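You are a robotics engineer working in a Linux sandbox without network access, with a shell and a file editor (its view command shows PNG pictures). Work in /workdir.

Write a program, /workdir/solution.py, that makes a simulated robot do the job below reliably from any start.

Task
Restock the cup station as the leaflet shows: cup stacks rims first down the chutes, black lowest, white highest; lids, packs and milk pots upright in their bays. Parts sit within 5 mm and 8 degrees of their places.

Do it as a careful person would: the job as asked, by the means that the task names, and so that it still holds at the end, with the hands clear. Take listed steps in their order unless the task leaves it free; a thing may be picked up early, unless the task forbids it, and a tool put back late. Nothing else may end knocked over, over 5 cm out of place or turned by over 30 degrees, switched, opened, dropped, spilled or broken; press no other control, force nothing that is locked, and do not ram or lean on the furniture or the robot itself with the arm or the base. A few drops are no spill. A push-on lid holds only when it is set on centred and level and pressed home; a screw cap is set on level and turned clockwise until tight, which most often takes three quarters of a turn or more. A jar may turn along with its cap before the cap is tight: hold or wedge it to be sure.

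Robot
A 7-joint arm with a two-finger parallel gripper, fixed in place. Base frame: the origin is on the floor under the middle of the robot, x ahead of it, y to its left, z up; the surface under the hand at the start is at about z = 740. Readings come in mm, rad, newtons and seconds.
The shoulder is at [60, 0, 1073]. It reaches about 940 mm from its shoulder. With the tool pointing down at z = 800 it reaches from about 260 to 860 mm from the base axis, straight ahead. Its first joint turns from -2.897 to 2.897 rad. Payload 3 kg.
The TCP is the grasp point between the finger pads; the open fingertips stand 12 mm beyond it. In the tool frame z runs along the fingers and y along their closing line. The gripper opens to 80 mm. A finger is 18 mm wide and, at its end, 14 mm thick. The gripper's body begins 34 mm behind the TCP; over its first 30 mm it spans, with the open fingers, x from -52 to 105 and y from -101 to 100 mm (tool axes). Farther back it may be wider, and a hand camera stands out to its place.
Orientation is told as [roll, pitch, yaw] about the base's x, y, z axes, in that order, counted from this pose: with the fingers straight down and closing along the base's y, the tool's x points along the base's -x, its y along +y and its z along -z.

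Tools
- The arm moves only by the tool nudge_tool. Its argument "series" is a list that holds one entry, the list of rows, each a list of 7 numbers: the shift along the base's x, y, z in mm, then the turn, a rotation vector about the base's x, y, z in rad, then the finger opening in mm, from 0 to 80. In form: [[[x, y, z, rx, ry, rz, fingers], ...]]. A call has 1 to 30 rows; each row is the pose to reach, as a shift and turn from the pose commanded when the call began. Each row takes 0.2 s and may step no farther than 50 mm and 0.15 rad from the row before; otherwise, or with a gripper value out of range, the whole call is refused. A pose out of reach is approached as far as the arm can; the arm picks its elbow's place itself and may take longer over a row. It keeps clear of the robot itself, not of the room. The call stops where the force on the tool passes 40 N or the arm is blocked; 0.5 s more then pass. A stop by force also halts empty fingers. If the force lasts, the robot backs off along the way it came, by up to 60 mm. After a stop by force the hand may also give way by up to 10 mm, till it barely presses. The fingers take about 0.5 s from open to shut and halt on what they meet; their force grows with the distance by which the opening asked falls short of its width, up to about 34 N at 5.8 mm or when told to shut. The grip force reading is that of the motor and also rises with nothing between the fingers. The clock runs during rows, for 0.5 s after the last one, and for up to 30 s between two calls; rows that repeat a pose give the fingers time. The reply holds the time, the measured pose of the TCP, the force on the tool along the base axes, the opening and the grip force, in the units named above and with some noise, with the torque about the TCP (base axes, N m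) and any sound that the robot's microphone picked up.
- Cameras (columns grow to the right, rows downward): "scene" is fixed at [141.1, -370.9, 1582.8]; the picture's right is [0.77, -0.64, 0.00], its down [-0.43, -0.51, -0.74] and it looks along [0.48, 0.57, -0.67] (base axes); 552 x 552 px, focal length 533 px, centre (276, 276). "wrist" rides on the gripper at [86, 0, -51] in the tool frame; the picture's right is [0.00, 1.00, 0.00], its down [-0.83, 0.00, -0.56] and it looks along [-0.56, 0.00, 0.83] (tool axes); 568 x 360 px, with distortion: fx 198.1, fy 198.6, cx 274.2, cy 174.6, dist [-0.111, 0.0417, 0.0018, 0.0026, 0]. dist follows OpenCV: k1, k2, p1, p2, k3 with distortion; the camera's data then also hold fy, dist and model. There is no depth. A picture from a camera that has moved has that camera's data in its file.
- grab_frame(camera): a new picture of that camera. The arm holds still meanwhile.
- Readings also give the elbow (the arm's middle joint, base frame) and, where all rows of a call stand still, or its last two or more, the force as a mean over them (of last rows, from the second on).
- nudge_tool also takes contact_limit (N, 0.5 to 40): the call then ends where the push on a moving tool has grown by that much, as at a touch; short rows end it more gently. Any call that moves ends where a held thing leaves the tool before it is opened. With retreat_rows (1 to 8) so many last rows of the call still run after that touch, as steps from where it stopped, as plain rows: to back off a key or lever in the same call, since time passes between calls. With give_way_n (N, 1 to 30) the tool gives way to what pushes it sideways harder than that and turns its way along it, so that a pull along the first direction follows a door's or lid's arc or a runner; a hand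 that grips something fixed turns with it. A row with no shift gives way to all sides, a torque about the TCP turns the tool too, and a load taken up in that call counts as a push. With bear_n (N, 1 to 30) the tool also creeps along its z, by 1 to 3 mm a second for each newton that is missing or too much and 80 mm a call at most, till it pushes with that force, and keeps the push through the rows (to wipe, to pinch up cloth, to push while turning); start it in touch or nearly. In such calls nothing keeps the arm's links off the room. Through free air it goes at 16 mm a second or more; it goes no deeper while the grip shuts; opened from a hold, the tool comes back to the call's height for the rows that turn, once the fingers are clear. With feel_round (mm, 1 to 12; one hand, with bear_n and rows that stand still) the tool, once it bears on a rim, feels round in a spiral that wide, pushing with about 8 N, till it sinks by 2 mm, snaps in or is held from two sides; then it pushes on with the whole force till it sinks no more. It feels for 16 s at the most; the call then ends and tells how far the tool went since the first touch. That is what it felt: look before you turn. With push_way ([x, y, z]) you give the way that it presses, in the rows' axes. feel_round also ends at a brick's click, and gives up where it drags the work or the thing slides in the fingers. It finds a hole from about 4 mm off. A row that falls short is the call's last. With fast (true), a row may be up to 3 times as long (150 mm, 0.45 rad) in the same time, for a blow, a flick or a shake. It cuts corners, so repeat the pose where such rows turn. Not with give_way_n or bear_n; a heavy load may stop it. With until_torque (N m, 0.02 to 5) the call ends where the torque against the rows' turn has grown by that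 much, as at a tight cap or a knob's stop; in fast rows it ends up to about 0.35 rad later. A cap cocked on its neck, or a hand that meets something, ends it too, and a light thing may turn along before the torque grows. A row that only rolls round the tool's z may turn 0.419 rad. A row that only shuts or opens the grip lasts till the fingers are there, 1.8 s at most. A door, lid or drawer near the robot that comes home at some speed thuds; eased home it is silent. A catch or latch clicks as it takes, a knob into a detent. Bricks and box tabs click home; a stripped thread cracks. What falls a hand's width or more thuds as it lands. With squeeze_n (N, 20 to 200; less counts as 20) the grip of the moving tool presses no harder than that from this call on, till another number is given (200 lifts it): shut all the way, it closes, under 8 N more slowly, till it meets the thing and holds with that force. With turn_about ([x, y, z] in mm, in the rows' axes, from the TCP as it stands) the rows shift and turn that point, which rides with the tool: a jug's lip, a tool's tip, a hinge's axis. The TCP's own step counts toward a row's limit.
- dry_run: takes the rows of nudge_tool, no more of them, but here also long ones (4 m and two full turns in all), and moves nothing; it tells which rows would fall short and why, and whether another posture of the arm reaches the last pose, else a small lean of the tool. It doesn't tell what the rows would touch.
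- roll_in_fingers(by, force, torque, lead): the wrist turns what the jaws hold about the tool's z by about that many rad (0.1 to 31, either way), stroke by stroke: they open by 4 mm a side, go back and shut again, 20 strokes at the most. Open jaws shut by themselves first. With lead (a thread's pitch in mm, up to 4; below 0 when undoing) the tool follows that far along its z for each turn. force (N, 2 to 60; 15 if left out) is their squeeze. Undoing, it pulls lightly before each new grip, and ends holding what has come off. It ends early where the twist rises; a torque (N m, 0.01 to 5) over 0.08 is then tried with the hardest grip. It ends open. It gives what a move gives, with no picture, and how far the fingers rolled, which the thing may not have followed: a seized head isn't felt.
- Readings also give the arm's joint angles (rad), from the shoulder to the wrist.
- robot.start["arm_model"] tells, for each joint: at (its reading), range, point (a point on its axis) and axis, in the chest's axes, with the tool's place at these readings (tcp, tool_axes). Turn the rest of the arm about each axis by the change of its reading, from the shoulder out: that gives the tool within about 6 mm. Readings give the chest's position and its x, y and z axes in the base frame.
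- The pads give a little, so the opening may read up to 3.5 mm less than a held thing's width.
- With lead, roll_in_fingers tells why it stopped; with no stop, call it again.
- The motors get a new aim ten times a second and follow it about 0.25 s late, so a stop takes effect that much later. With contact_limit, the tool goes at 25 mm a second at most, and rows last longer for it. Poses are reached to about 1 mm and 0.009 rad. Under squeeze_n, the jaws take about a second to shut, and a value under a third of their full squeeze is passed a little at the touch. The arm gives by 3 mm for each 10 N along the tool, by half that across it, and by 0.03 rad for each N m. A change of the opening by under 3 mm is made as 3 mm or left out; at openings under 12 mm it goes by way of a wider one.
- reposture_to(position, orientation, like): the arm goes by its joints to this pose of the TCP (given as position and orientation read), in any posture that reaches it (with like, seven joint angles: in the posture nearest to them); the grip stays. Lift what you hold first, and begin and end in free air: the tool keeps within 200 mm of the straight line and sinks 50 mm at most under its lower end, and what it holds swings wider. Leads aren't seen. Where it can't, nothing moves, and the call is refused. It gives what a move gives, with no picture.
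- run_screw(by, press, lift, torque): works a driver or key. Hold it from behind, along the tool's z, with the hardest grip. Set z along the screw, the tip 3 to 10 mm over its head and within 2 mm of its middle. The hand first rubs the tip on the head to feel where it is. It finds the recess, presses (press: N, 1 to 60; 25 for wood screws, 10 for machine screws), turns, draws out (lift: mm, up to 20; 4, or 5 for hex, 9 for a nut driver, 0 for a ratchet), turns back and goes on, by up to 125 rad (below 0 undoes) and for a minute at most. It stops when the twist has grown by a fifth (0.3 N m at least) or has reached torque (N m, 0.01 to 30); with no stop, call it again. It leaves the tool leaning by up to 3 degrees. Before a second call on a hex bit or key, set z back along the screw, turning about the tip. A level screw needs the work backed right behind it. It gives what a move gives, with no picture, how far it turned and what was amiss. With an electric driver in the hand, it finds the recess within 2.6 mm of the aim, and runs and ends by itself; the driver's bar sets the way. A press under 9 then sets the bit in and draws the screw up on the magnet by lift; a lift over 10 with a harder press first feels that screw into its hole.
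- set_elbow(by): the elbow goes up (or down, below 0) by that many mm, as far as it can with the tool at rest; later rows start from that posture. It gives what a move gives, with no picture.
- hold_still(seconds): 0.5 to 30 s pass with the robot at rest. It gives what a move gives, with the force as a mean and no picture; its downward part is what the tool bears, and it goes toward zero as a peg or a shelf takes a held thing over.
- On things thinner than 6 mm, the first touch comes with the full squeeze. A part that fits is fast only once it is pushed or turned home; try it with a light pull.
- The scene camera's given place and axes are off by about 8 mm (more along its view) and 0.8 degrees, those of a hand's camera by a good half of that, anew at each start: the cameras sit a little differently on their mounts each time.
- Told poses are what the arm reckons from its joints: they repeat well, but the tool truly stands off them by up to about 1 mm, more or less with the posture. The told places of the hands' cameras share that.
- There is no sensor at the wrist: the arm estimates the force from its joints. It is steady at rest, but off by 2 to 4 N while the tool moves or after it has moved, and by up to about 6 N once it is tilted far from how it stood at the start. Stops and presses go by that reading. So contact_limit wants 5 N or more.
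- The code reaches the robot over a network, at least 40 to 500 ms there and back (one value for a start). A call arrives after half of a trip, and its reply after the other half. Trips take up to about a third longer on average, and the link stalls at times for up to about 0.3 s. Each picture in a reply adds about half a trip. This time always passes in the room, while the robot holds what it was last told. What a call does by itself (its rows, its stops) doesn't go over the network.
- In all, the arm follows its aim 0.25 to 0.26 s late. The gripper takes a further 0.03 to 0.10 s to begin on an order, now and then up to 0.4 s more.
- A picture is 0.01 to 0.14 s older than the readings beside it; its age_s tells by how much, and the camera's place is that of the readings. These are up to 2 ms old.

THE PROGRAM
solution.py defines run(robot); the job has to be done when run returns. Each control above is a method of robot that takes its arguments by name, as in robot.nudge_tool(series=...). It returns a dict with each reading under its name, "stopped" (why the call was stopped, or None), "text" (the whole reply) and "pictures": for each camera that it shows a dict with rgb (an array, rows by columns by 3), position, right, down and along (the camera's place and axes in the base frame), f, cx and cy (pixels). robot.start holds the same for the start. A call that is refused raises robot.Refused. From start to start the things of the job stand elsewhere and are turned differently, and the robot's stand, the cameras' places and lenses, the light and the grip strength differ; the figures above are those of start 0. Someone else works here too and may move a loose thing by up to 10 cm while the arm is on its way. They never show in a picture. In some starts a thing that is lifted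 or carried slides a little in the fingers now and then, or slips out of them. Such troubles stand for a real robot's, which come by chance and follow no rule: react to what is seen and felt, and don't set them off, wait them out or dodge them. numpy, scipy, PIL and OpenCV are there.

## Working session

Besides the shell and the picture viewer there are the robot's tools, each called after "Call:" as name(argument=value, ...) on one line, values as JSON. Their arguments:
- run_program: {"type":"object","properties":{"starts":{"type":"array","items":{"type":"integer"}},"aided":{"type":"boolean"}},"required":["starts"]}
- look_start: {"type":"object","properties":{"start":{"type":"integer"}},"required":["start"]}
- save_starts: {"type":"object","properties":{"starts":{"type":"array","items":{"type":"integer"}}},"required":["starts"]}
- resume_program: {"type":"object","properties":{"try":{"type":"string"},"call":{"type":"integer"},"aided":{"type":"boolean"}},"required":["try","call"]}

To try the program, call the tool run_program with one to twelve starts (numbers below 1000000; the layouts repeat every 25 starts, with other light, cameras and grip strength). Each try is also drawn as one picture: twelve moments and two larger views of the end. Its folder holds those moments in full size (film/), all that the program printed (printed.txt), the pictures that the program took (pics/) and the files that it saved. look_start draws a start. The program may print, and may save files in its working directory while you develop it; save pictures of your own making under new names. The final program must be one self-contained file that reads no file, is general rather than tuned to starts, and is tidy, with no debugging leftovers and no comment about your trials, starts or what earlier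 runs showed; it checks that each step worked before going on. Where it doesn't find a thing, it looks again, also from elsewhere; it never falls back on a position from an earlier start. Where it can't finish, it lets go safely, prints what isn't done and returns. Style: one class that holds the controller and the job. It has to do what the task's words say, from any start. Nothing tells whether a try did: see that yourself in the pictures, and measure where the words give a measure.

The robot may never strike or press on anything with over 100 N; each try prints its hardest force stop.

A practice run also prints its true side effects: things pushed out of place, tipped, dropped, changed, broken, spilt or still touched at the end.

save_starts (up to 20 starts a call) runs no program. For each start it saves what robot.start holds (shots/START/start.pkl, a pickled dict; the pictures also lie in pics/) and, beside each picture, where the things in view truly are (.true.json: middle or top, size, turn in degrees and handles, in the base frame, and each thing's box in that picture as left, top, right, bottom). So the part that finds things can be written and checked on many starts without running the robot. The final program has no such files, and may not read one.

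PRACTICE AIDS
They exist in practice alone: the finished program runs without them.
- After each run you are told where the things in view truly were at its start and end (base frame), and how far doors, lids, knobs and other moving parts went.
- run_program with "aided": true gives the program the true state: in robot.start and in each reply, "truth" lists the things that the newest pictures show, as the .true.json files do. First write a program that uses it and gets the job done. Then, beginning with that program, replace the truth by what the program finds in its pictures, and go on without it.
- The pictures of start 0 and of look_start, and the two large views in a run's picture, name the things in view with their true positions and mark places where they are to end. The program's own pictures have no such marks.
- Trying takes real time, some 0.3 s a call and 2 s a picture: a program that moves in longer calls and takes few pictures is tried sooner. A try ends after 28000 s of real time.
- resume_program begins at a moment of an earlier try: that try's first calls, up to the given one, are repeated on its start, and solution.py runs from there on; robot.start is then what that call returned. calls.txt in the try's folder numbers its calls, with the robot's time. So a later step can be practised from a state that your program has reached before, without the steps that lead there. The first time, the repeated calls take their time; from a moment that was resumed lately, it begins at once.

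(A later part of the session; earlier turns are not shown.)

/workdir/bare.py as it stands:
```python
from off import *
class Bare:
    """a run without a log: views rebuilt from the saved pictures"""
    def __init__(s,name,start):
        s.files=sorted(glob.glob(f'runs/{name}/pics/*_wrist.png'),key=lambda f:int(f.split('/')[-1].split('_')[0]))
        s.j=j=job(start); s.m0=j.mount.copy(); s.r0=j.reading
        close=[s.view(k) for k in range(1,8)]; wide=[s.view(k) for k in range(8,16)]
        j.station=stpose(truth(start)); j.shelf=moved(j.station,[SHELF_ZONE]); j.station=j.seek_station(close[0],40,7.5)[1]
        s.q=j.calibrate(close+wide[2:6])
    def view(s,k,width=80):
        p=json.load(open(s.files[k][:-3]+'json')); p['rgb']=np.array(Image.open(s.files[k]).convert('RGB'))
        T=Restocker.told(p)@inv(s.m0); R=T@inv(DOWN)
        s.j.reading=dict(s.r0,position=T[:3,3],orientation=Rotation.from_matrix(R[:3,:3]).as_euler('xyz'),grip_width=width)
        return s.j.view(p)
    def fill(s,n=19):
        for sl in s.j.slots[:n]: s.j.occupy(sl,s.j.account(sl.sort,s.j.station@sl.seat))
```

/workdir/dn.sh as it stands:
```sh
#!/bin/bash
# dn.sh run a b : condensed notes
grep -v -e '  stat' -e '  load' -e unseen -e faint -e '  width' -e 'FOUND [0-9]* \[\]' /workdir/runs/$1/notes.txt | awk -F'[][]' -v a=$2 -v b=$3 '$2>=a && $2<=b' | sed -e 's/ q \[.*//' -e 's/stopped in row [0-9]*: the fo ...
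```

Call:
run_program(starts=[303,310,311,312,313,314,315,316,317,318])

```text
start 303: the program ran to its end; ended at 1608 s after 861 calls; force stops 0; side effects: rs milk on the floor; picture: runs/038_start303/film.png
truly, at the start (base frame, mm): cup station middle [538.0, 243.0, 837.0], turned -88.0 degrees; black espresso cup stack middle [527.0, 521.0, 808.0], turned -93.0 degrees; brown espresso cup stack middle [632.0, 655.0, 808.0], turned -170.0 degrees; white espresso cup stack middle [436.0, 666.0, 808.0], turned -60.0 degrees; black espresso cup stack middle [722.0, 534.0, 808.0], turned -144.0 degrees; brown espresso cup stack middle [442.0, 519.0, 808.0], turned -91.0 degrees; white espresso cup stack middle [624.0, 567.0, 808.0], turned -70.0 degrees; black espresso lid stack middle [364.0, -163.0, 763.0], turned 48.0 degrees; white espresso lid stack middle [454.0, -43.0, 763.0], turned -96.0 degrees; black espresso lid stack middle [359.0, 52.0, 763.0], turned 174.0 degrees; stirrer pack middle [636.0, -86.0, 789.0], turned -144.0 degrees; stirrer pack middle [478.0, -127.0, 789.0], turned -54.0 degrees; sugar pack middle [542.0, -243.0, 789.0], turned -85.0 degrees; sugar pack middle [558.0, -112.0, 789.0], turned 71.0 degrees; coffee pack middle [653.0, -11.0, 789.0], turned -137.0 degrees; coffee pack middle [552.0, -52.0, 789.0], turned 92.0 degrees
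truly, at the end (base frame, mm): cup station middle [538.0, 243.0, 837.0], turned -88.0 degrees; black espresso cup stack middle [475.0, 415.0, 820.0], turned 117.0 degrees; brown espresso cup stack middle [533.0, 67.0, 868.0], turned 21.0 degrees; white espresso cup stack middle [570.0, 420.0, 915.0], turned -42.0 degrees; black espresso cup stack middle [486.0, 67.0, 821.0], turned 6.0 degrees; brown espresso cup stack middle [522.0, 415.0, 868.0], turned 166.0 degrees; white espresso cup stack middle [580.0, 68.0, 915.0], turned 140.0 degrees; black espresso lid stack middle [516.0, 313.0, 771.0], turned -70.0 degrees; white espresso lid stack middle [518.0, 243.0, 771.0], turned 165.0 degrees; black espresso lid stack middle [520.0, 172.0, 771.0], turned 164.0 degrees; stirrer pack middle [572.0, 331.0, 841.0], turned -88.0 degrees; stirrer pack middle [573.0, 297.0, 841.0], turned -88.0 degrees; sugar pack middle [575.0, 262.0, 841.0], turned -88.0 degrees; sugar pack middle [576.0, 226.0, 841.0], turned 92.0 degrees; coffee pack middle [578.0, 193.0, 841.0], turned 92.0 degrees; coffee pack middle [578.0, 157.0, 841.0], turned -88.0 degrees
[40] the arm refuses a move: it found no way there; nothing moved; [40] the arm refuses a move: it found no way there; nothing moved; [40] the arm does not take the planned posture; [40] there is no free way for the arm; [117] the milk pot is not seen where it was; [146] the milk pot is not seen where it was; [153] the milk pot slipped out of the fingers; [197] a milk pot is not to be found; [200] a milk pot is not to be found; [203] not done: milk pot; filled 18 1455 1607.0

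start 310: the program ran to its end; ended at 1431 s after 952 calls; force stops 0; side effects: none; picture: runs/038_start310/film.png
truly, at the start (base frame, mm): cup station middle [568.0, 192.0, 837.0], turned -89.0 degrees; black espresso cup stack middle [618.0, 472.0, 808.0], turned -86.0 degrees; brown espresso cup stack middle [775.0, 563.0, 808.0], turned 176.0 degrees; white espresso cup stack middle [457.0, 564.0, 808.0], turned -57.0 degrees; black espresso cup stack middle [734.0, 472.0, 808.0], turned 57.0 degrees; brown espresso cup stack middle [536.0, 455.0, 808.0], turned -77.0 degrees; white espresso cup stack middle [567.0, 576.0, 808.0], turned -96.0 degrees; black espresso lid stack middle [570.0, -270.0, 763.0], turned 153.0 degrees; white espresso lid stack middle [355.0, -197.0, 763.0], turned 95.0 degrees; black espresso lid stack middle [389.0, -49.0, 763.0], turned -103.0 degrees; stirrer pack middle [735.0, -49.0, 789.0], turned -79.0 degrees; stirrer pack middle [724.0, 31.0, 789.0], turned -83.0 degrees; sugar pack middle [750.0, -247.0, 789.0], turned -87.0 degrees; sugar pack middle [802.0, -116.0, 789.0], turned 28.0 degrees; coffee pack middle [501.0, -69.0, 789.0], turned 171.0 degrees; coffee pack middle [613.0, -108.0, 789.0], turned 63.0 degrees
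truly, at the end (base frame, mm): cup station middle [569.0, 192.0, 837.0], turned -89.0 degrees; black espresso cup stack middle [509.0, 368.0, 821.0], turned 158.0 degrees; brown espresso cup stack middle [561.0, 16.0, 868.0], turned -15.0 degrees; white espresso cup stack middle [604.0, 364.0, 915.0], turned -43.0 degrees; black espresso cup stack middle [513.0, 20.0, 820.0], turned -82.0 degrees; brown espresso cup stack middle [556.0, 364.0, 868.0], turned -164.0 degrees; white espresso cup stack middle [608.0, 21.0, 915.0], turned 137.0 degrees; black espresso lid stack middle [548.0, 263.0, 771.0], turned -152.0 degrees; white espresso lid stack middle [546.0, 192.0, 771.0], turned -36.0 degrees; black espresso lid stack middle [550.0, 120.0, 771.0], turned -99.0 degrees; stirrer pack middle [606.0, 245.0, 841.0], turned -89.0 degrees; stirrer pack middle [605.0, 279.0, 841.0], turned -89.0 degrees; sugar pack middle [606.0, 176.0, 841.0], turned -89.0 degrees; sugar pack middle [607.0, 210.0, 841.0], turned 91.0 degrees; coffee pack middle [607.0, 141.0, 841.0], turned 91.0 degrees; coffee pack middle [608.0, 106.0, 841.0], turned -89.0 degrees
[16] the white cup stack is not seen where it was; [89] the stirrer pack slipped out of the fingers; [151] the sugar pack slipped out of the fingers; [221] the station is restocked; filled 19 1281 1430.9

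start 311: the program ran to its end; ended at 1065 s after 783 calls; force stops 0; side effects: none; picture: runs/038_start311/film.png
truly, at the start (base frame, mm): cup station middle [506.0, 369.0, 837.0], turned -44.0 degrees; black espresso cup stack middle [342.0, 577.0, 808.0], turned -38.0 degrees; brown espresso cup stack middle [353.0, 788.0, 808.0], turned 138.0 degrees; white espresso cup stack middle [161.0, 526.0, 808.0], turned -36.0 degrees; black espresso cup stack middle [394.0, 671.0, 808.0], turned -71.0 degrees; brown espresso cup stack middle [257.0, 496.0, 808.0], turned -33.0 degrees; white espresso cup stack middle [205.0, 629.0, 808.0], turned -58.0 degrees; black espresso lid stack middle [829.0, 74.0, 763.0], turned 120.0 degrees; white espresso lid stack middle [540.0, 88.0, 763.0], turned 36.0 degrees; black espresso lid stack middle [617.0, -15.0, 763.0], turned -127.0 degrees; stirrer pack middle [900.0, 302.0, 789.0], turned -28.0 degrees; stirrer pack middle [776.0, 165.0, 789.0], turned -55.0 degrees; sugar pack middle [794.0, 266.0, 789.0], turned 31.0 degrees; sugar pack middle [782.0, -14.0, 789.0], turned -5.0 degrees; coffee pack middle [737.0, 97.0, 789.0], turned 8.0 degrees; coffee pack middle [680.0, 48.0, 789.0], turned -45.0 degrees
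truly, at the end (base frame, mm): cup station middle [506.0, 369.0, 837.0], turned -44.0 degrees; black espresso cup stack middle [341.0, 447.0, 820.0], turned -90.0 degrees; brown espresso cup stack middle [624.0, 242.0, 868.0], turned -52.0 degrees; white espresso cup stack middle [406.0, 516.0, 916.0], turned -101.0 degrees; black espresso cup stack middle [593.0, 205.0, 820.0], turned -146.0 degrees; brown espresso cup stack middle [375.0, 481.0, 868.0], turned -107.0 degrees; white espresso cup stack middle [656.0, 277.0, 915.0], turned -148.0 degrees; black espresso lid stack middle [544.0, 306.0, 771.0], turned 106.0 degrees; white espresso lid stack middle [492.0, 355.0, 771.0], turned 42.0 degrees; black espresso lid stack middle [440.0, 404.0, 771.0], turned -98.0 degrees; stirrer pack middle [494.0, 432.0, 841.0], turned 136.0 degrees; stirrer pack middle [470.0, 455.0, 841.0], turned -43.0 degrees; sugar pack middle [544.0, 383.0, 841.0], turned -44.0 degrees; sugar pack middle [520.0, 409.0, 841.0], turned -43.0 degrees; coffee pack middle [594.0, 336.0, 841.0], turned -44.0 degrees; coffee pack middle [568.0, 361.0, 841.0], turned -44.0 degrees
[63] the stirrer pack met something on its way down; [95] the coffee pack met something on its way down; [139] the milk pot is not seen where it was; [176] the station is restocked; filled 19 988 1064.8

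start 312: the program ran to its end; ended at 1121 s after 801 calls; force stops 0; side effects: none; picture: runs/038_start312/film.png
truly, at the start (base frame, mm): cup station middle [441.0, 371.0, 837.0], turned -45.0 degrees; black espresso cup stack middle [311.0, 612.0, 808.0], turned -35.0 degrees; brown espresso cup stack middle [256.0, 681.0, 808.0], turned 44.0 degrees; white espresso cup stack middle [68.0, 565.0, 808.0], turned 35.0 degrees; black espresso cup stack middle [371.0, 777.0, 808.0], turned -54.0 degrees; brown espresso cup stack middle [153.0, 528.0, 808.0], turned -40.0 degrees; white espresso cup stack middle [184.0, 629.0, 808.0], turned -59.0 degrees; black espresso lid stack middle [630.0, 61.0, 763.0], turned -44.0 degrees; white espresso lid stack middle [565.0, 113.0, 763.0], turned -49.0 degrees; black espresso lid stack middle [543.0, 17.0, 763.0], turned -35.0 degrees; stirrer pack middle [581.0, -72.0, 789.0], turned 79.0 degrees; stirrer pack middle [672.0, -53.0, 789.0], turned -29.0 degrees; sugar pack middle [735.0, 131.0, 789.0], turned 133.0 degrees; sugar pack middle [899.0, 278.0, 789.0], turned 65.0 degrees; coffee pack middle [742.0, 272.0, 789.0], turned -68.0 degrees; coffee pack middle [776.0, 32.0, 789.0], turned -161.0 degrees
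truly, at the end (base frame, mm): cup station middle [441.0, 371.0, 837.0], turned -45.0 degrees; black espresso cup stack middle [278.0, 453.0, 821.0], turned -132.0 degrees; brown espresso cup stack middle [556.0, 242.0, 868.0], turned -20.0 degrees; white espresso cup stack middle [343.0, 522.0, 915.0], turned -70.0 degrees; black espresso cup stack middle [524.0, 207.0, 820.0], turned 162.0 degrees; brown espresso cup stack middle [311.0, 486.0, 869.0], turned -43.0 degrees; white espresso cup stack middle [592.0, 272.0, 915.0], turned -149.0 degrees; black espresso lid stack middle [478.0, 306.0, 771.0], turned -122.0 degrees; white espresso lid stack middle [427.0, 357.0, 771.0], turned -172.0 degrees; black espresso lid stack middle [377.0, 407.0, 771.0], turned -8.0 degrees; stirrer pack middle [431.0, 435.0, 841.0], turned 135.0 degrees; stirrer pack middle [406.0, 458.0, 841.0], turned -45.0 degrees; sugar pack middle [456.0, 409.0, 841.0], turned 135.0 degrees; sugar pack middle [478.0, 385.0, 841.0], turned 135.0 degrees; coffee pack middle [505.0, 361.0, 841.0], turned -46.0 degrees; coffee pack middle [528.0, 336.0, 841.0], turned 135.0 degrees
[132] the white lid stack has slid in the fingers; [179] the station is restocked; filled 19 1082 1120.8

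start 313: the program ran to its end; ended at 1403 s after 788 calls; force stops 0; side effects: none; picture: runs/038_start313/film.png
truly, at the start (base frame, mm): cup station middle [490.0, 402.0, 837.0], turned -43.0 degrees; black espresso cup stack middle [296.0, 631.0, 808.0], turned -52.0 degrees; brown espresso cup stack middle [239.0, 733.0, 808.0], turned -66.0 degrees; white espresso cup stack middle [76.0, 580.0, 808.0], turned -44.0 degrees; black espresso cup stack middle [344.0, 754.0, 808.0], turned 106.0 degrees; brown espresso cup stack middle [170.0, 535.0, 808.0], turned -66.0 degrees; white espresso cup stack middle [181.0, 663.0, 808.0], turned -31.0 degrees; black espresso lid stack middle [644.0, 16.0, 763.0], turned -52.0 degrees; white espresso lid stack middle [567.0, 112.0, 763.0], turned -45.0 degrees; black espresso lid stack middle [468.0, 97.0, 763.0], turned -44.0 degrees; stirrer pack middle [806.0, 289.0, 789.0], turned 125.0 degrees; stirrer pack middle [771.0, 198.0, 789.0], turned -163.0 degrees; sugar pack middle [715.0, 237.0, 789.0], turned -52.0 degrees; sugar pack middle [716.0, 65.0, 789.0], turned -88.0 degrees; coffee pack middle [569.0, -39.0, 789.0], turned -57.0 degrees; coffee pack middle [849.0, 91.0, 789.0], turned -140.0 degrees
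truly, at the end (base frame, mm): cup station middle [490.0, 402.0, 837.0], turned -43.0 degrees; black espresso cup stack middle [323.0, 481.0, 820.0], turned -120.0 degrees; brown espresso cup stack middle [610.0, 275.0, 868.0], turned -20.0 degrees; white espresso cup stack middle [387.0, 550.0, 915.0], turned -148.0 degrees; black espresso cup stack middle [577.0, 240.0, 821.0], turned -12.0 degrees; brown espresso cup stack middle [356.0, 514.0, 869.0], turned -76.0 degrees; white espresso cup stack middle [642.0, 309.0, 915.0], turned -113.0 degrees; black espresso lid stack middle [424.0, 436.0, 771.0], turned 7.0 degrees; white espresso lid stack middle [476.0, 388.0, 771.0], turned -40.0 degrees; black espresso lid stack middle [528.0, 339.0, 771.0], turned -160.0 degrees; stirrer pack middle [477.0, 465.0, 841.0], turned 136.0 degrees; stirrer pack middle [453.0, 489.0, 841.0], turned 137.0 degrees; sugar pack middle [528.0, 418.0, 841.0], turned 136.0 degrees; sugar pack middle [503.0, 441.0, 841.0], turned -43.0 degrees; coffee pack middle [579.0, 370.0, 841.0], turned -44.0 degrees; coffee pack middle [553.0, 394.0, 841.0], turned 136.0 degrees
[179] the black lid stack is not seen where it was; [192] there is no way to bring a black lid stack to its place; [201] not done: black lid stack; filled 18 1372 1401.7

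start 314: the program ran to its end; ended at 1234 s after 795 calls; force stops 0; side effects: none; picture: runs/038_start314/film.png
truly, at the start (base frame, mm): cup station middle [474.0, 250.0, 837.0], turned -90.0 degrees; black espresso cup stack middle [560.0, 538.0, 808.0], turned -87.0 degrees; brown espresso cup stack middle [683.0, 672.0, 808.0], turned -56.0 degrees; white espresso cup stack middle [360.0, 640.0, 808.0], turned -56.0 degrees; black espresso cup stack middle [645.0, 537.0, 808.0], turned 171.0 degrees; brown espresso cup stack middle [423.0, 521.0, 808.0], turned -88.0 degrees; white espresso cup stack middle [479.0, 618.0, 808.0], turned -103.0 degrees; black espresso lid stack middle [323.0, -165.0, 763.0], turned -165.0 degrees; white espresso lid stack middle [383.0, -71.0, 763.0], turned -95.0 degrees; black espresso lid stack middle [291.0, -71.0, 763.0], turned -74.0 degrees; stirrer pack middle [452.0, 5.0, 789.0], turned 91.0 degrees; sugar pack middle [642.0, -128.0, 789.0], turned -54.0 degrees; sugar pack middle [509.0, -75.0, 789.0], turned 10.0 degrees; coffee pack middle [276.0, 44.0, 789.0], turned -90.0 degrees; coffee pack middle [480.0, -157.0, 789.0], turned 157.0 degrees; milk pot middle [303.0, 558.0, 753.0], turned 1.0 degrees
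truly, at the end (base frame, mm): cup station middle [474.0, 250.0, 837.0], turned -90.0 degrees; black espresso cup stack middle [417.0, 423.0, 821.0], turned 172.0 degrees; brown espresso cup stack middle [464.0, 78.0, 868.0], turned 108.0 degrees; white espresso cup stack middle [511.0, 76.0, 915.0], turned -64.0 degrees; black espresso cup stack middle [416.0, 76.0, 820.0], turned 82.0 degrees; brown espresso cup stack middle [464.0, 422.0, 868.0], turned 167.0 degrees; white espresso cup stack middle [511.0, 422.0, 915.0], turned -76.0 degrees; black espresso lid stack middle [454.0, 321.0, 771.0], turned 101.0 degrees; white espresso lid stack middle [454.0, 250.0, 771.0], turned 121.0 degrees; black espresso lid stack middle [454.0, 179.0, 771.0], turned 45.0 degrees; stirrer pack middle [512.0, 335.0, 841.0], turned 90.0 degrees; stirrer pack middle [512.0, 302.0, 841.0], turned 90.0 degrees; sugar pack middle [512.0, 267.0, 841.0], turned -90.0 degrees; sugar pack middle [512.0, 232.0, 841.0], turned 90.0 degrees; coffee pack middle [512.0, 198.0, 841.0], turned -90.0 degrees; coffee pack middle [512.0, 164.0, 841.0], turned -89.0 degrees
[63] the stirrer pack met something on its way down; [126] the black lid stack has slid in the fingers; [128] the black lid stack has slid in the fingers; [175] the station is restocked; filled 19 1331 1233.8

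start 315: the program ran to its end; ended at 1169 s after 744 calls; force stops 0; side effects: none; picture: runs/038_start315/film.png
truly, at the start (base frame, mm): cup station middle [454.0, 461.0, 837.0], turned -53.0 degrees; black espresso cup stack middle [235.0, 642.0, 808.0], turned -48.0 degrees; brown espresso cup stack middle [309.0, 793.0, 808.0], turned -65.0 degrees; white espresso cup stack middle [80.0, 638.0, 808.0], turned -47.0 degrees; black espresso cup stack middle [154.0, 844.0, 808.0], turned -79.0 degrees; brown espresso cup stack middle [158.0, 592.0, 808.0], turned -55.0 degrees; white espresso cup stack middle [159.0, 712.0, 808.0], turned -61.0 degrees; black espresso lid stack middle [650.0, 110.0, 763.0], turned -73.0 degrees; white espresso lid stack middle [589.0, 176.0, 763.0], turned -46.0 degrees; black espresso lid stack middle [546.0, 80.0, 763.0], turned -51.0 degrees; stirrer pack middle [672.0, 266.0, 789.0], turned -6.0 degrees; stirrer pack middle [447.0, 223.0, 789.0], turned 50.0 degrees; sugar pack middle [857.0, 245.0, 789.0], turned -92.0 degrees; sugar pack middle [771.0, 336.0, 789.0], turned 12.0 degrees; coffee pack middle [386.0, 260.0, 789.0], turned 86.0 degrees; coffee pack middle [726.0, 57.0, 789.0], turned 39.0 degrees
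truly, at the end (base frame, mm): cup station middle [454.0, 461.0, 837.0], turned -53.0 degrees; black espresso cup stack middle [303.0, 564.0, 821.0], turned -119.0 degrees; brown espresso cup stack middle [553.0, 315.0, 868.0], turned 88.0 degrees; white espresso cup stack middle [591.0, 344.0, 915.0], turned -100.0 degrees; black espresso cup stack middle [515.0, 286.0, 820.0], turned 57.0 degrees; brown espresso cup stack middle [340.0, 593.0, 868.0], turned -78.0 degrees; white espresso cup stack middle [378.0, 622.0, 915.0], turned -45.0 degrees; black espresso lid stack middle [482.0, 392.0, 771.0], turned 24.0 degrees; white espresso lid stack middle [438.0, 449.0, 771.0], turned 177.0 degrees; black espresso lid stack middle [396.0, 505.0, 771.0], turned -19.0 degrees; stirrer pack middle [431.0, 552.0, 841.0], turned -52.0 degrees; stirrer pack middle [452.0, 525.0, 841.0], turned 127.0 degrees; sugar pack middle [493.0, 469.0, 841.0], turned 128.0 degrees; sugar pack middle [475.0, 498.0, 841.0], turned -53.0 degrees; coffee pack middle [516.0, 443.0, 841.0], turned -52.0 degrees; coffee pack middle [536.0, 416.0, 841.0], turned 128.0 degrees
[89] the sugar pack slipped out of the fingers; [105] the sugar pack met something on its way down; [107] the sugar pack met something on its way down; [169] the station is restocked; filled 19 1126 1168.2

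start 316: the program ran to its end; ended at 1204 s after 755 calls; force stops 0; side effects: none; picture: runs/038_start316/film.png
truly, at the start (base frame, mm): cup station middle [461.0, 407.0, 837.0], turned -44.0 degrees; black espresso cup stack middle [266.0, 583.0, 808.0], turned -36.0 degrees; brown espresso cup stack middle [102.0, 698.0, 808.0], turned 28.0 degrees; white espresso cup stack middle [128.0, 438.0, 808.0], turned -38.0 degrees; black espresso cup stack middle [317.0, 687.0, 808.0], turned -113.0 degrees; brown espresso cup stack middle [170.0, 544.0, 808.0], turned -51.0 degrees; white espresso cup stack middle [209.0, 655.0, 808.0], turned -33.0 degrees; black espresso lid stack middle [728.0, 63.0, 763.0], turned -43.0 degrees; white espresso lid stack middle [578.0, 106.0, 763.0], turned -52.0 degrees; black espresso lid stack middle [480.0, 73.0, 763.0], turned -44.0 degrees; stirrer pack middle [585.0, -64.0, 789.0], turned 33.0 degrees; stirrer pack middle [654.0, 137.0, 789.0], turned 62.0 degrees; sugar pack middle [718.0, -26.0, 789.0], turned 43.0 degrees; sugar pack middle [904.0, 209.0, 789.0], turned 96.0 degrees; coffee pack middle [448.0, 214.0, 789.0], turned -132.0 degrees; coffee pack middle [803.0, 252.0, 789.0], turned 35.0 degrees
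truly, at the end (base frame, mm): cup station middle [461.0, 407.0, 837.0], turned -44.0 degrees; black espresso cup stack middle [546.0, 244.0, 820.0], turned -179.0 degrees; brown espresso cup stack middle [578.0, 279.0, 868.0], turned -36.0 degrees; white espresso cup stack middle [363.0, 554.0, 915.0], turned -149.0 degrees; black espresso cup stack middle [296.0, 487.0, 821.0], turned 149.0 degrees; brown espresso cup stack middle [327.0, 522.0, 868.0], turned -69.0 degrees; white espresso cup stack middle [611.0, 314.0, 915.0], turned -103.0 degrees; black espresso lid stack middle [396.0, 443.0, 771.0], turned 52.0 degrees; white espresso lid stack middle [447.0, 393.0, 771.0], turned 174.0 degrees; black espresso lid stack middle [499.0, 343.0, 771.0], turned -147.0 degrees; stirrer pack middle [425.0, 494.0, 841.0], turned 136.0 degrees; stirrer pack middle [450.0, 470.0, 841.0], turned 136.0 degrees; sugar pack middle [475.0, 447.0, 841.0], turned 136.0 degrees; sugar pack middle [499.0, 421.0, 841.0], turned -45.0 degrees; coffee pack middle [524.0, 398.0, 841.0], turned 136.0 degrees; coffee pack middle [549.0, 374.0, 841.0], turned -44.0 degrees
[111] the black lid stack is not seen where it was; [176] the station is restocked; filled 19 1096 1203.1

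start 317: the program ran to its end; ended at 1140 s after 828 calls; force stops 0; side effects: none; picture: runs/038_start317/film.png
truly, at the start (base frame, mm): cup station middle [462.0, 375.0, 837.0], turned -44.0 degrees; black espresso cup stack middle [266.0, 580.0, 808.0], turned 33.0 degrees; brown espresso cup stack middle [315.0, 717.0, 808.0], turned -37.0 degrees; white espresso cup stack middle [111.0, 612.0, 808.0], turned -42.0 degrees; black espresso cup stack middle [235.0, 846.0, 808.0], turned 134.0 degrees; brown espresso cup stack middle [205.0, 497.0, 808.0], turned -54.0 degrees; white espresso cup stack middle [187.0, 688.0, 808.0], turned -61.0 degrees; black espresso lid stack middle [688.0, -33.0, 763.0], turned -92.0 degrees; white espresso lid stack middle [570.0, 103.0, 763.0], turned -45.0 degrees; black espresso lid stack middle [561.0, -12.0, 763.0], turned 66.0 degrees; stirrer pack middle [861.0, 122.0, 789.0], turned 119.0 degrees; stirrer pack middle [811.0, 183.0, 789.0], turned 101.0 degrees; sugar pack middle [717.0, 90.0, 789.0], turned 51.0 degrees; sugar pack middle [660.0, 194.0, 789.0], turned -77.0 degrees; coffee pack middle [903.0, 205.0, 789.0], turned -57.0 degrees; coffee pack middle [791.0, 308.0, 789.0], turned 169.0 degrees
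truly, at the end (base frame, mm): cup station middle [462.0, 375.0, 837.0], turned -44.0 degrees; black espresso cup stack middle [298.0, 455.0, 821.0], turned -29.0 degrees; brown espresso cup stack middle [580.0, 245.0, 868.0], turned -118.0 degrees; white espresso cup stack middle [366.0, 521.0, 915.0], turned -143.0 degrees; black espresso cup stack middle [546.0, 212.0, 820.0], turned -87.0 degrees; brown espresso cup stack middle [331.0, 489.0, 868.0], turned -110.0 degrees; white espresso cup stack middle [613.0, 279.0, 915.0], turned -151.0 degrees; black espresso lid stack middle [499.0, 311.0, 771.0], turned -106.0 degrees; white espresso lid stack middle [449.0, 361.0, 771.0], turned -167.0 degrees; black espresso lid stack middle [397.0, 410.0, 771.0], turned 112.0 degrees; stirrer pack middle [452.0, 437.0, 841.0], turned 135.0 degrees; stirrer pack middle [427.0, 462.0, 841.0], turned 136.0 degrees; sugar pack middle [476.0, 413.0, 841.0], turned 135.0 degrees; sugar pack middle [502.0, 390.0, 841.0], turned 135.0 degrees; coffee pack middle [549.0, 340.0, 841.0], turned -44.0 degrees; coffee pack middle [526.0, 366.0, 841.0], turned 135.0 degrees
[86] the coffee pack met something on its way down; [88] the coffee pack met something on its way down; [193] not done: black lid stack; filled 18 1251 1139.3

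start 318: the program ran to its end; ended at 1302 s after 830 calls; force stops 0; side effects: none; picture: runs/038_start318/film.png
truly, at the start (base frame, mm): cup station middle [473.0, 151.0, 837.0], turned -91.0 degrees; black espresso cup stack middle [498.0, 421.0, 808.0], turned -89.0 degrees; brown espresso cup stack middle [599.0, 558.0, 808.0], turned -108.0 degrees; white espresso cup stack middle [319.0, 511.0, 808.0], turned 54.0 degrees; black espresso cup stack middle [708.0, 437.0, 808.0], turned 143.0 degrees; brown espresso cup stack middle [407.0, 419.0, 808.0], turned -112.0 degrees; white espresso cup stack middle [511.0, 533.0, 808.0], turned -110.0 degrees; black espresso lid stack middle [417.0, -273.0, 763.0], turned -54.0 degrees; white espresso lid stack middle [445.0, -118.0, 763.0], turned -78.0 degrees; black espresso lid stack middle [350.0, -147.0, 763.0], turned -114.0 degrees; stirrer pack middle [307.0, -256.0, 789.0], turned -145.0 degrees; stirrer pack middle [646.0, -256.0, 789.0], turned 55.0 degrees; sugar pack middle [734.0, -234.0, 789.0], turned -76.0 degrees; sugar pack middle [631.0, 154.0, 789.0], turned -7.0 degrees; coffee pack middle [736.0, -122.0, 789.0], turned 77.0 degrees; coffee pack middle [549.0, -246.0, 789.0], turned -43.0 degrees
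truly, at the end (base frame, mm): cup station middle [473.0, 151.0, 837.0], turned -91.0 degrees; black espresso cup stack middle [418.0, 326.0, 821.0], turned -154.0 degrees; brown espresso cup stack middle [461.0, -24.0, 868.0], turned 107.0 degrees; white espresso cup stack middle [508.0, -26.0, 915.0], turned -16.0 degrees; black espresso cup stack middle [414.0, -22.0, 820.0], turned -13.0 degrees; brown espresso cup stack middle [465.0, 324.0, 868.0], turned 148.0 degrees; white espresso cup stack middle [512.0, 325.0, 916.0], turned -71.0 degrees; black espresso lid stack middle [454.0, 223.0, 771.0], turned -34.0 degrees; white espresso lid stack middle [453.0, 151.0, 771.0], turned -156.0 degrees; black espresso lid stack middle [452.0, 80.0, 771.0], turned -71.0 degrees; stirrer pack middle [512.0, 203.0, 841.0], turned -90.0 degrees; stirrer pack middle [512.0, 237.0, 841.0], turned 90.0 degrees; sugar pack middle [511.0, 168.0, 841.0], turned -91.0 degrees; sugar pack middle [510.0, 134.0, 841.0], turned 89.0 degrees; coffee pack middle [511.0, 98.0, 841.0], turned -91.0 degrees; coffee pack middle [510.0, 64.0, 841.0], turned 89.0 degrees
[55] the white cup stack has slid in the fingers; [104] the black lid stack slipped out of the fingers; [150] the milk pot is not in the fingers; [179] the station is restocked; filled 19 1196 1301.7
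```

```bash
cd /workdir; grep -h tuck runs/038_*/notes.txt | cut -c1-70 | awk '{printf "%s | ", $0} NR%3==0{print ""}'; for s in 313 317; do echo == $s; grep -E "unseen.*black lid|PUT \[1[23]\]|SETBACK|FOUND 19 \[|HUNT" runs/038_start$s/notes.txt | cut -c1-110 | tail -24; done; ./dn.sh 038_start303 143 175 | cut -c1-170
```

```text
[114]   tuck [ 0.5  2.5 -0.4] [ 2.5  0.5 -2.1] False | [126]   tuck [-0.3  2.3  0. ] [ 1.2  0.7 -1.9] False | [134]   tuck [ 0.6  2.2 -0.3] [ 1.4 -1.4 -1.4] False | 
[167]   tuck [-0.5  1.7 -0.2] [-0.1 -2.3  0.2] False | [176]   tuck [0.7 2.  0.5] [ 0.2 -1.8 -0.2] False | [186]   tuck [-0.2  2.6 -0.1] [-0.  -1.5 -0.4] False | 
[119]   tuck [-0.4  2.3 -0.2] [-1.4 -1.9 -0.6] False | [127]   tuck [0.1 3.3 0.2] [-1.3 -2.4  1.8] False | [135]   tuck [-0.6  1.8  0.3] [-1.9 -0.6  0.2] False | 
[114]   tuck [0.1 2.3 0.3] [-1.3  0.1 -0.6] False | [123]   tuck [0.6 2.5 0.1] [-0.7 -0.  -0.6] False | [143]   tuck [0.4 2.2 0. ] [-0.8  0.6 -0.5] False | 
[106]   tuck [0.1 2.3 0.1] [-0.7 -1.5  1.6] False | [117]   tuck [ 0.3  2.2 -0.4] [-0.5 -1.3  1.8] False | [127]   tuck [0.2 2.1 0.1] [-0.5 -2.7  1.1] False | 
[117]   tuck [-0.1  1.9 -0.4] [ 1.5 -2.4  0.5] False | [130]   tuck [-0.6  1.9  0. ] [ 0.7 -3.5 -0.2] False | [140]   tuck [-0.4  2.1  0.1] [ 1.1 -1.9 -0.1] False | 
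[116]   tuck [-0.4  1.6 -0.1] [-0.4 -4.  -1.3] False | [125]   tuck [ 0.3  2.8 -0.1] [-1.8 -3.7  0.3] False | [135]   tuck [-0.3  2.1  0. ] [-0.1 -1.1  0.8] False | 
[120]   tuck [-0.5  1.8  0.2] [ 0.3 -1.5 -1.6] False | [129]   tuck [0.  2.3 0. ] [-0.3 -0.8 -2.3] False | [139]   tuck [-0.3  1.7  0. ] [ 0.2 -3.8 -1.6] False | 
[128]   tuck [-0.   2.8 -0.1] [ 0.6 -4.7 -1.9] False | [137]   tuck [-0.   1.8  0.2] [ 1.4 -4.  -0.3] False | [147]   tuck [0.  2.4 0.2] [ 1.5 -3.6 -1.8] False | 
[113]   tuck [0.9 2.1 0.3] [ 0.5 -2.1 -0.4] False | [130]   tuck [ 0.4  2.8 -0.5] [ 1.1 -2.2 -0.4] False | [138]   tuck [0.4 1.4 0.1] [-0.2 -1.6 -1.5] False | 
== 313
[164]   unseen 1 black lid stack [-70. -23.   8.] 0.36 1.0
[164]   unseen 1 black lid stack [-70. -23.   8.] 0.44 1.0
[164]   unseen 1 black lid stack [-70. -23.   8.] 0.33 1.0
[164]   unseen 3 black lid stack [-70. -23.   8.] 0.37 1.0
[170]   unseen 1 black lid stack [-70. -23.   8.] 0.35 1.0
[170]   unseen 1 black lid stack [-70. -23.   8.] 0.43 1.0
[170]   unseen 1 black lid stack [-70. -23.   8.] 0.28 1.0
[170]   unseen 3 black lid stack [-70. -23.   8.] 0.35 1.0
[170] HUNT ['black lid stack']
[177] FOUND 19 [('black lid stack', [-64.0, -58.0, 59.0], 0.35, -0.3)]
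[179] SETBACK the black lid stack is not seen where it was
[185]   unseen 1 black lid stack [-70. -23.   8.] 0.38 1.0
[185]   unseen 1 black lid stack [-70. -23.   8.] 0.42 1.0
[185]   unseen 1 black lid stack [-70. -23.   8.] 0.37 1.0
[185]   unseen 3 black lid stack [-70. -23.   8.] 0.39 1.0
[185] HUNT ['black lid stack']
[192] FOUND 19 [('black lid stack', [-91.0, -33.0, 61.0], 0.38, -0.5)]
[192] SETBACK there is no way to bring a black lid stack to its place
[198]   unseen 1 black lid stack [-70. -23.   8.] 0.36 1.0
[201]   unseen 1 black lid stack [-70. -23.   8.] 0.39 1.0
[201]   unseen 1 black lid stack [-70. -23.   8.] 0.43 1.0
[201]   unseen 1 black lid stack [-70. -23.   8.] 0.33 1.0
[201]   unseen 3 black lid stack [-70. -23.   8.] 0.38 1.0
[201] SETBACK not done: black lid stack
== 317
[80] FOUND 19 [('coffee pack', [401.0, 102.0, 0.0], 1.0, 1.0)]
[86] SETBACK the coffee pack met something on its way down
[88] SETBACK the coffee pack met something on its way down
[100] FOUND 19 [('coffee pack', [379.0, 101.0, 0.0], 1.02, 1.0)]
[126] PUT [12] room 6.84 q [-0.1  0.4  0.8  2.6 -0.4 -0.2 -0.2]
[129]   unseen 1 black lid stack [-69. -23.   8.] 0.21 0.14
[130]   unseen 1 black lid stack [-69. -23.   8.] 0.39 1.0
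[135] PUT [13] room 6.84 q [ 1.4  0.4 -0.5  2.5  0.8 -0.2 -0.3]
[138]   unseen 1 black lid stack [ 70. -23.   8.] 0.2 0.1
[139]   unseen 1 black lid stack [ 70. -23.   8.] 0.36 1.0
[140]   unseen 1 black lid stack [ 70. -23.   8.] 0.28 1.0
[184]   unseen 1 black lid stack [-69. -23.   8.] 0.37 1.0
[184]   unseen 1 black lid stack [ 70. -23.   8.] 0.44 1.0
[184]   unseen 1 black lid stack [ 70. -23.   8.] 0.25 1.0
[184]   unseen 1 black lid stack [ 70. -23.   8.] 0.37 1.0
[184]   unseen 3 black lid stack [ 70. -23.   8.] 0.34 1.0
[193]   unseen 1 black lid stack [-69. -23.   8.] 0.4 1.0
[193]   unseen 1 black lid stack [-69. -23.   8.] 0.45 1.0
[193]   unseen 1 black lid stack [-69. -23.   8.] 0.39 1.0
[193]   unseen 3 black lid stack [-69. -23.   8.] 0.4 1.0
[193] SETBACK not done: black lid stack
[144] TAKE milk pot [ -91. -170. 0.] room 12.0 level 23.0 slr [ 0. 35. 0.]
[146] ! the milk pot is not seen where it was
[149] FOUND 19 [('milk pot', [-137, -192, 0], 0.89, 1.0)]
[149] TAKE milk pot [-137. -192. 0.] room 12.0 level 23.0 slr [ 0. 35. 0.]
[153] PUT [16] room 10.23
[153] STOP the held thing left the tool; the commanded pose is now the measured o [0.8, 1.4, -3] [ -72. -161. 81.]
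[153] ! the milk pot slipped out of the fingers
[159] HUNT ['milk pot']
```

```bash
cd /workdir; ls; cat build.sh; cat b9.py; cat b10.py; grep -n "seated" -r src
```

```text
a1.py
a2.py
a3.py
a4.py
a5.py
a6.py
b1.py
b10.py
b2.py
b3.py
b4.py
b5.py
b6.py
b7.py
b8.pkl
b8.py
b9.pkl
b9.py
bare.py
base.py
build.sh
cal.pkl
cal2.pkl
cal5.npy
cal6.npy
callof.py
cases.txt
col.py
core.py
core_old.py
dev1.py
dev2.py
dev3.py
dev4.py
dev5.py
devbase.py
dn.sh
e.py
e1.py
e2.py
e3.py
e4.py
e5.py
e6.py
ed.py
endpics.py
ex1.py
ex2.py
ex3.py
ex4.py
exlib.py
final_v1.py
g0.py
kin.py
lf.py
m1.py
mont.py
nt.sh
o1.py
o10.py
o11.py
o12.py
o13.py
o14.py
o15.py
o16.py
o17.py
o2.py
o3.py
o4.py
o5.py
o6.py
o7.py
o8.py
o9.py
off.py
p1.py
p10.py
p11.py
p12.py
p2.py
p3.py
p4.py
p5.py
p6.py
p7.py
p8.py
p9.py
par.sh
pics
q1.py
q10.py
q11.py
q12.py
q2.py
q3.py
q4.py
q5.py
q6.py
q7.py
q8.py
q9.py
r1.py
r2.py
r3.py
r4.py
r5.py
r6.py
r7.py
r8.py
runp1.sh
runs
s1.py
s10.py
s2.py
s3.py
s4.py
s5.py
s6.py
s7.py
s8.py
s9.py
shots
solution.py
src
src_old1
src_old2
src_old3
src_old4
src_old5
src_old6
src_old7
start0
t1.py
t2.py
t3.py
t4.py
t5.py
t6.py
t7.py
t8.py
tb.py
tl.py
v
w1.py
w10.py
w11.py
w12.py
w2.py
w3.py
w4.py
w5.py
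w6.py
w7.py
w8.py
w9.py
x1.py
x2.py
x3.py
x4.py
x5.py
x6.py
x7.py
y1.py
y2.py
y3.py
y4.py
y5.py
y6.py
z1.py
z2.py
z3.py
z3.sh
z4.py
z5.py
z6.py
#!/bin/bash
# usage: build.sh [dev files...]
cd /workdir; cat src/[a-y]_*.py > core.py
if [ $# -gt 0 ]; then cat core.py "$@" > solution.py; fi
from bare import *
import multiprocessing as mp
LEAN=pose((0,27,0))@spin(X,-11)@pose((0,-30.3,0))
def both(j,p,vs):
    m=j.outline(p); near=pose(lattice(range(-3,4),range(-2,3),[0]))
    return j.seek(vs,m,p.pose,p.pose@NEARBY)[0], j.seek(vs,m,p.pose@LEAN,p.pose@near@LEAN)[0]
def work(n):
    R=Run(n); N=len(R.log); j=R.job(N-1); vs=[R.view(j,k) for k in range(N-3,N)]; out=[]
    for i in (12,13,14):
        sl=j.slots[i]; p=sl.part or j.account(sl.sort,j.station@sl.seat)
        out.append((n,i,'end',*both(j,p,vs),[both(j,p,[v]) for v in vs]))
    for k,e in enumerate(R.log):
        if 'confirm' in e['tag']:
            j,v=R.at(k); p=j.parts[-1]
            if p.kind is LID and p.slot: out.append((n,[i for i,q in enumerate(j.slots) if q is p.slot][0],'hand' if e['tag'].startswith('confirm') else 'front',*both(j,p,[v]),None))
    return out
if __name__=='__main__':
    names=[n.split('/')[1] for n in sorted(glob.glob('runs/029_*')+glob.glob('runs/03[015]_*'))]
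    rows=sum(mp.Pool(2).map(work,names),[]); pickle.dump(rows,open('b9.pkl','wb'))
    bad=lambda r:r[0]=='031_start241' and r[1]==13
    for w in (0,1):
        for tag in ('end','hand','front'):
            a=np.array([r[3:5] for r in rows if (r[1]==14)==w and r[2]==tag and not bad(r)]).reshape(-1,2)
            if len(a): print('white' if w else 'black',tag,len(a),'level',np.percentile(a[:,0],[0,10,50,100]),'level-lean',np.percentile(a[:,0]-a[:,1],[0,5,10,50,100]))
        a=np.array([r[5] for r in rows if (r[1]==14)==w and r[2]=='end' and not bad(r)]); print('  per view min diff',(a[...,0]-a[...,1]).min(0),'median',np.median(a[...,0]-a[...,1],0))
    print('bad black',[(r[2],round(r[3],2),round(r[4],2)) for r in rows if bad(r)],np.array([r[5] for r in rows if bad(r) and r[5]]).tolist().__repr__()[:0])
    B=Bare('036_start303',303); j=B.j; B.fill(15); p=j.slots[14].part
    print('bad white',[np.round(both(j,p,[B.view(k,68 if k==177 else 80) for k in ks]),2).tolist() for ks in ([177],[178],[223],[224],[225],[223,224,225])])
from bare import *
import multiprocessing as mp
def work(n):
    R=Run(n); N=len(R.log); j=R.job(N-1); vs=[R.view(j,k) for k in range(N-3,N)]; out=[]
    for i in (12,13,14):
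        sl=j.slots[i]; p=sl.part or j.account(sl.sort,j.station@sl.seat); m=j.outline(p)
        d=j.seek(vs,m,p.pose,p.pose@NEARBY)[0]-j.seek(vs,m,p.pose@ON_SILL,p.pose@NEARBY@ON_SILL)[0]
        out.append((n,i,j.seated(p,vs),round(float(d),3)))
    return out
if __name__=='__main__':
    names=[n.split('/')[1] for n in sorted(glob.glob('runs/029_*')+glob.glob('runs/03[015]_*'))]
    rows=sum(mp.Pool(2).map(work,names),[]); print(len(rows),[r for r in rows if not r[2]],sorted(r[3] for r in rows if r[1]==14)[:8])
    B=Bare('036_start303',303); j=B.j; B.fill(15); p=j.slots[14].part
    print('bad white',[j.seated(p,[B.view(k,68 if k==177 else 80) for k in ks]) for ks in ([177],[178],[223],[224],[225],[223,224,225])])
src/g_parts.py:207:    def seated(self, part, views):
src/g_parts.py:214:            return any(self.seated(part, [view]) for view in views)
src/g_parts.py:215:        model, near, least = self.outline(part), part.pose @ NEARBY, part.sort.seated
src/i_hand.py:163:        return self.seated(part, [self.look()]) or any(
src/i_hand.py:164:            self.seated(part, self.look_at(*shot)) for shot in STATION_SHOTS[:5])
src/b_model.py:129:def sort(name, kind, count, seated, patches, ragged=False):
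src/b_model.py:131:    return Record(name=f"{name} {kind.name}", kind=kind, count=count, seated=seated, patches=patches,
src/j_job.py:51:                if not self.seated(part, self.front_views()):
src/j_job.py:175:        return [slot for slot in self.slots if not (slot.part and self.seated(slot.part, views))]
```

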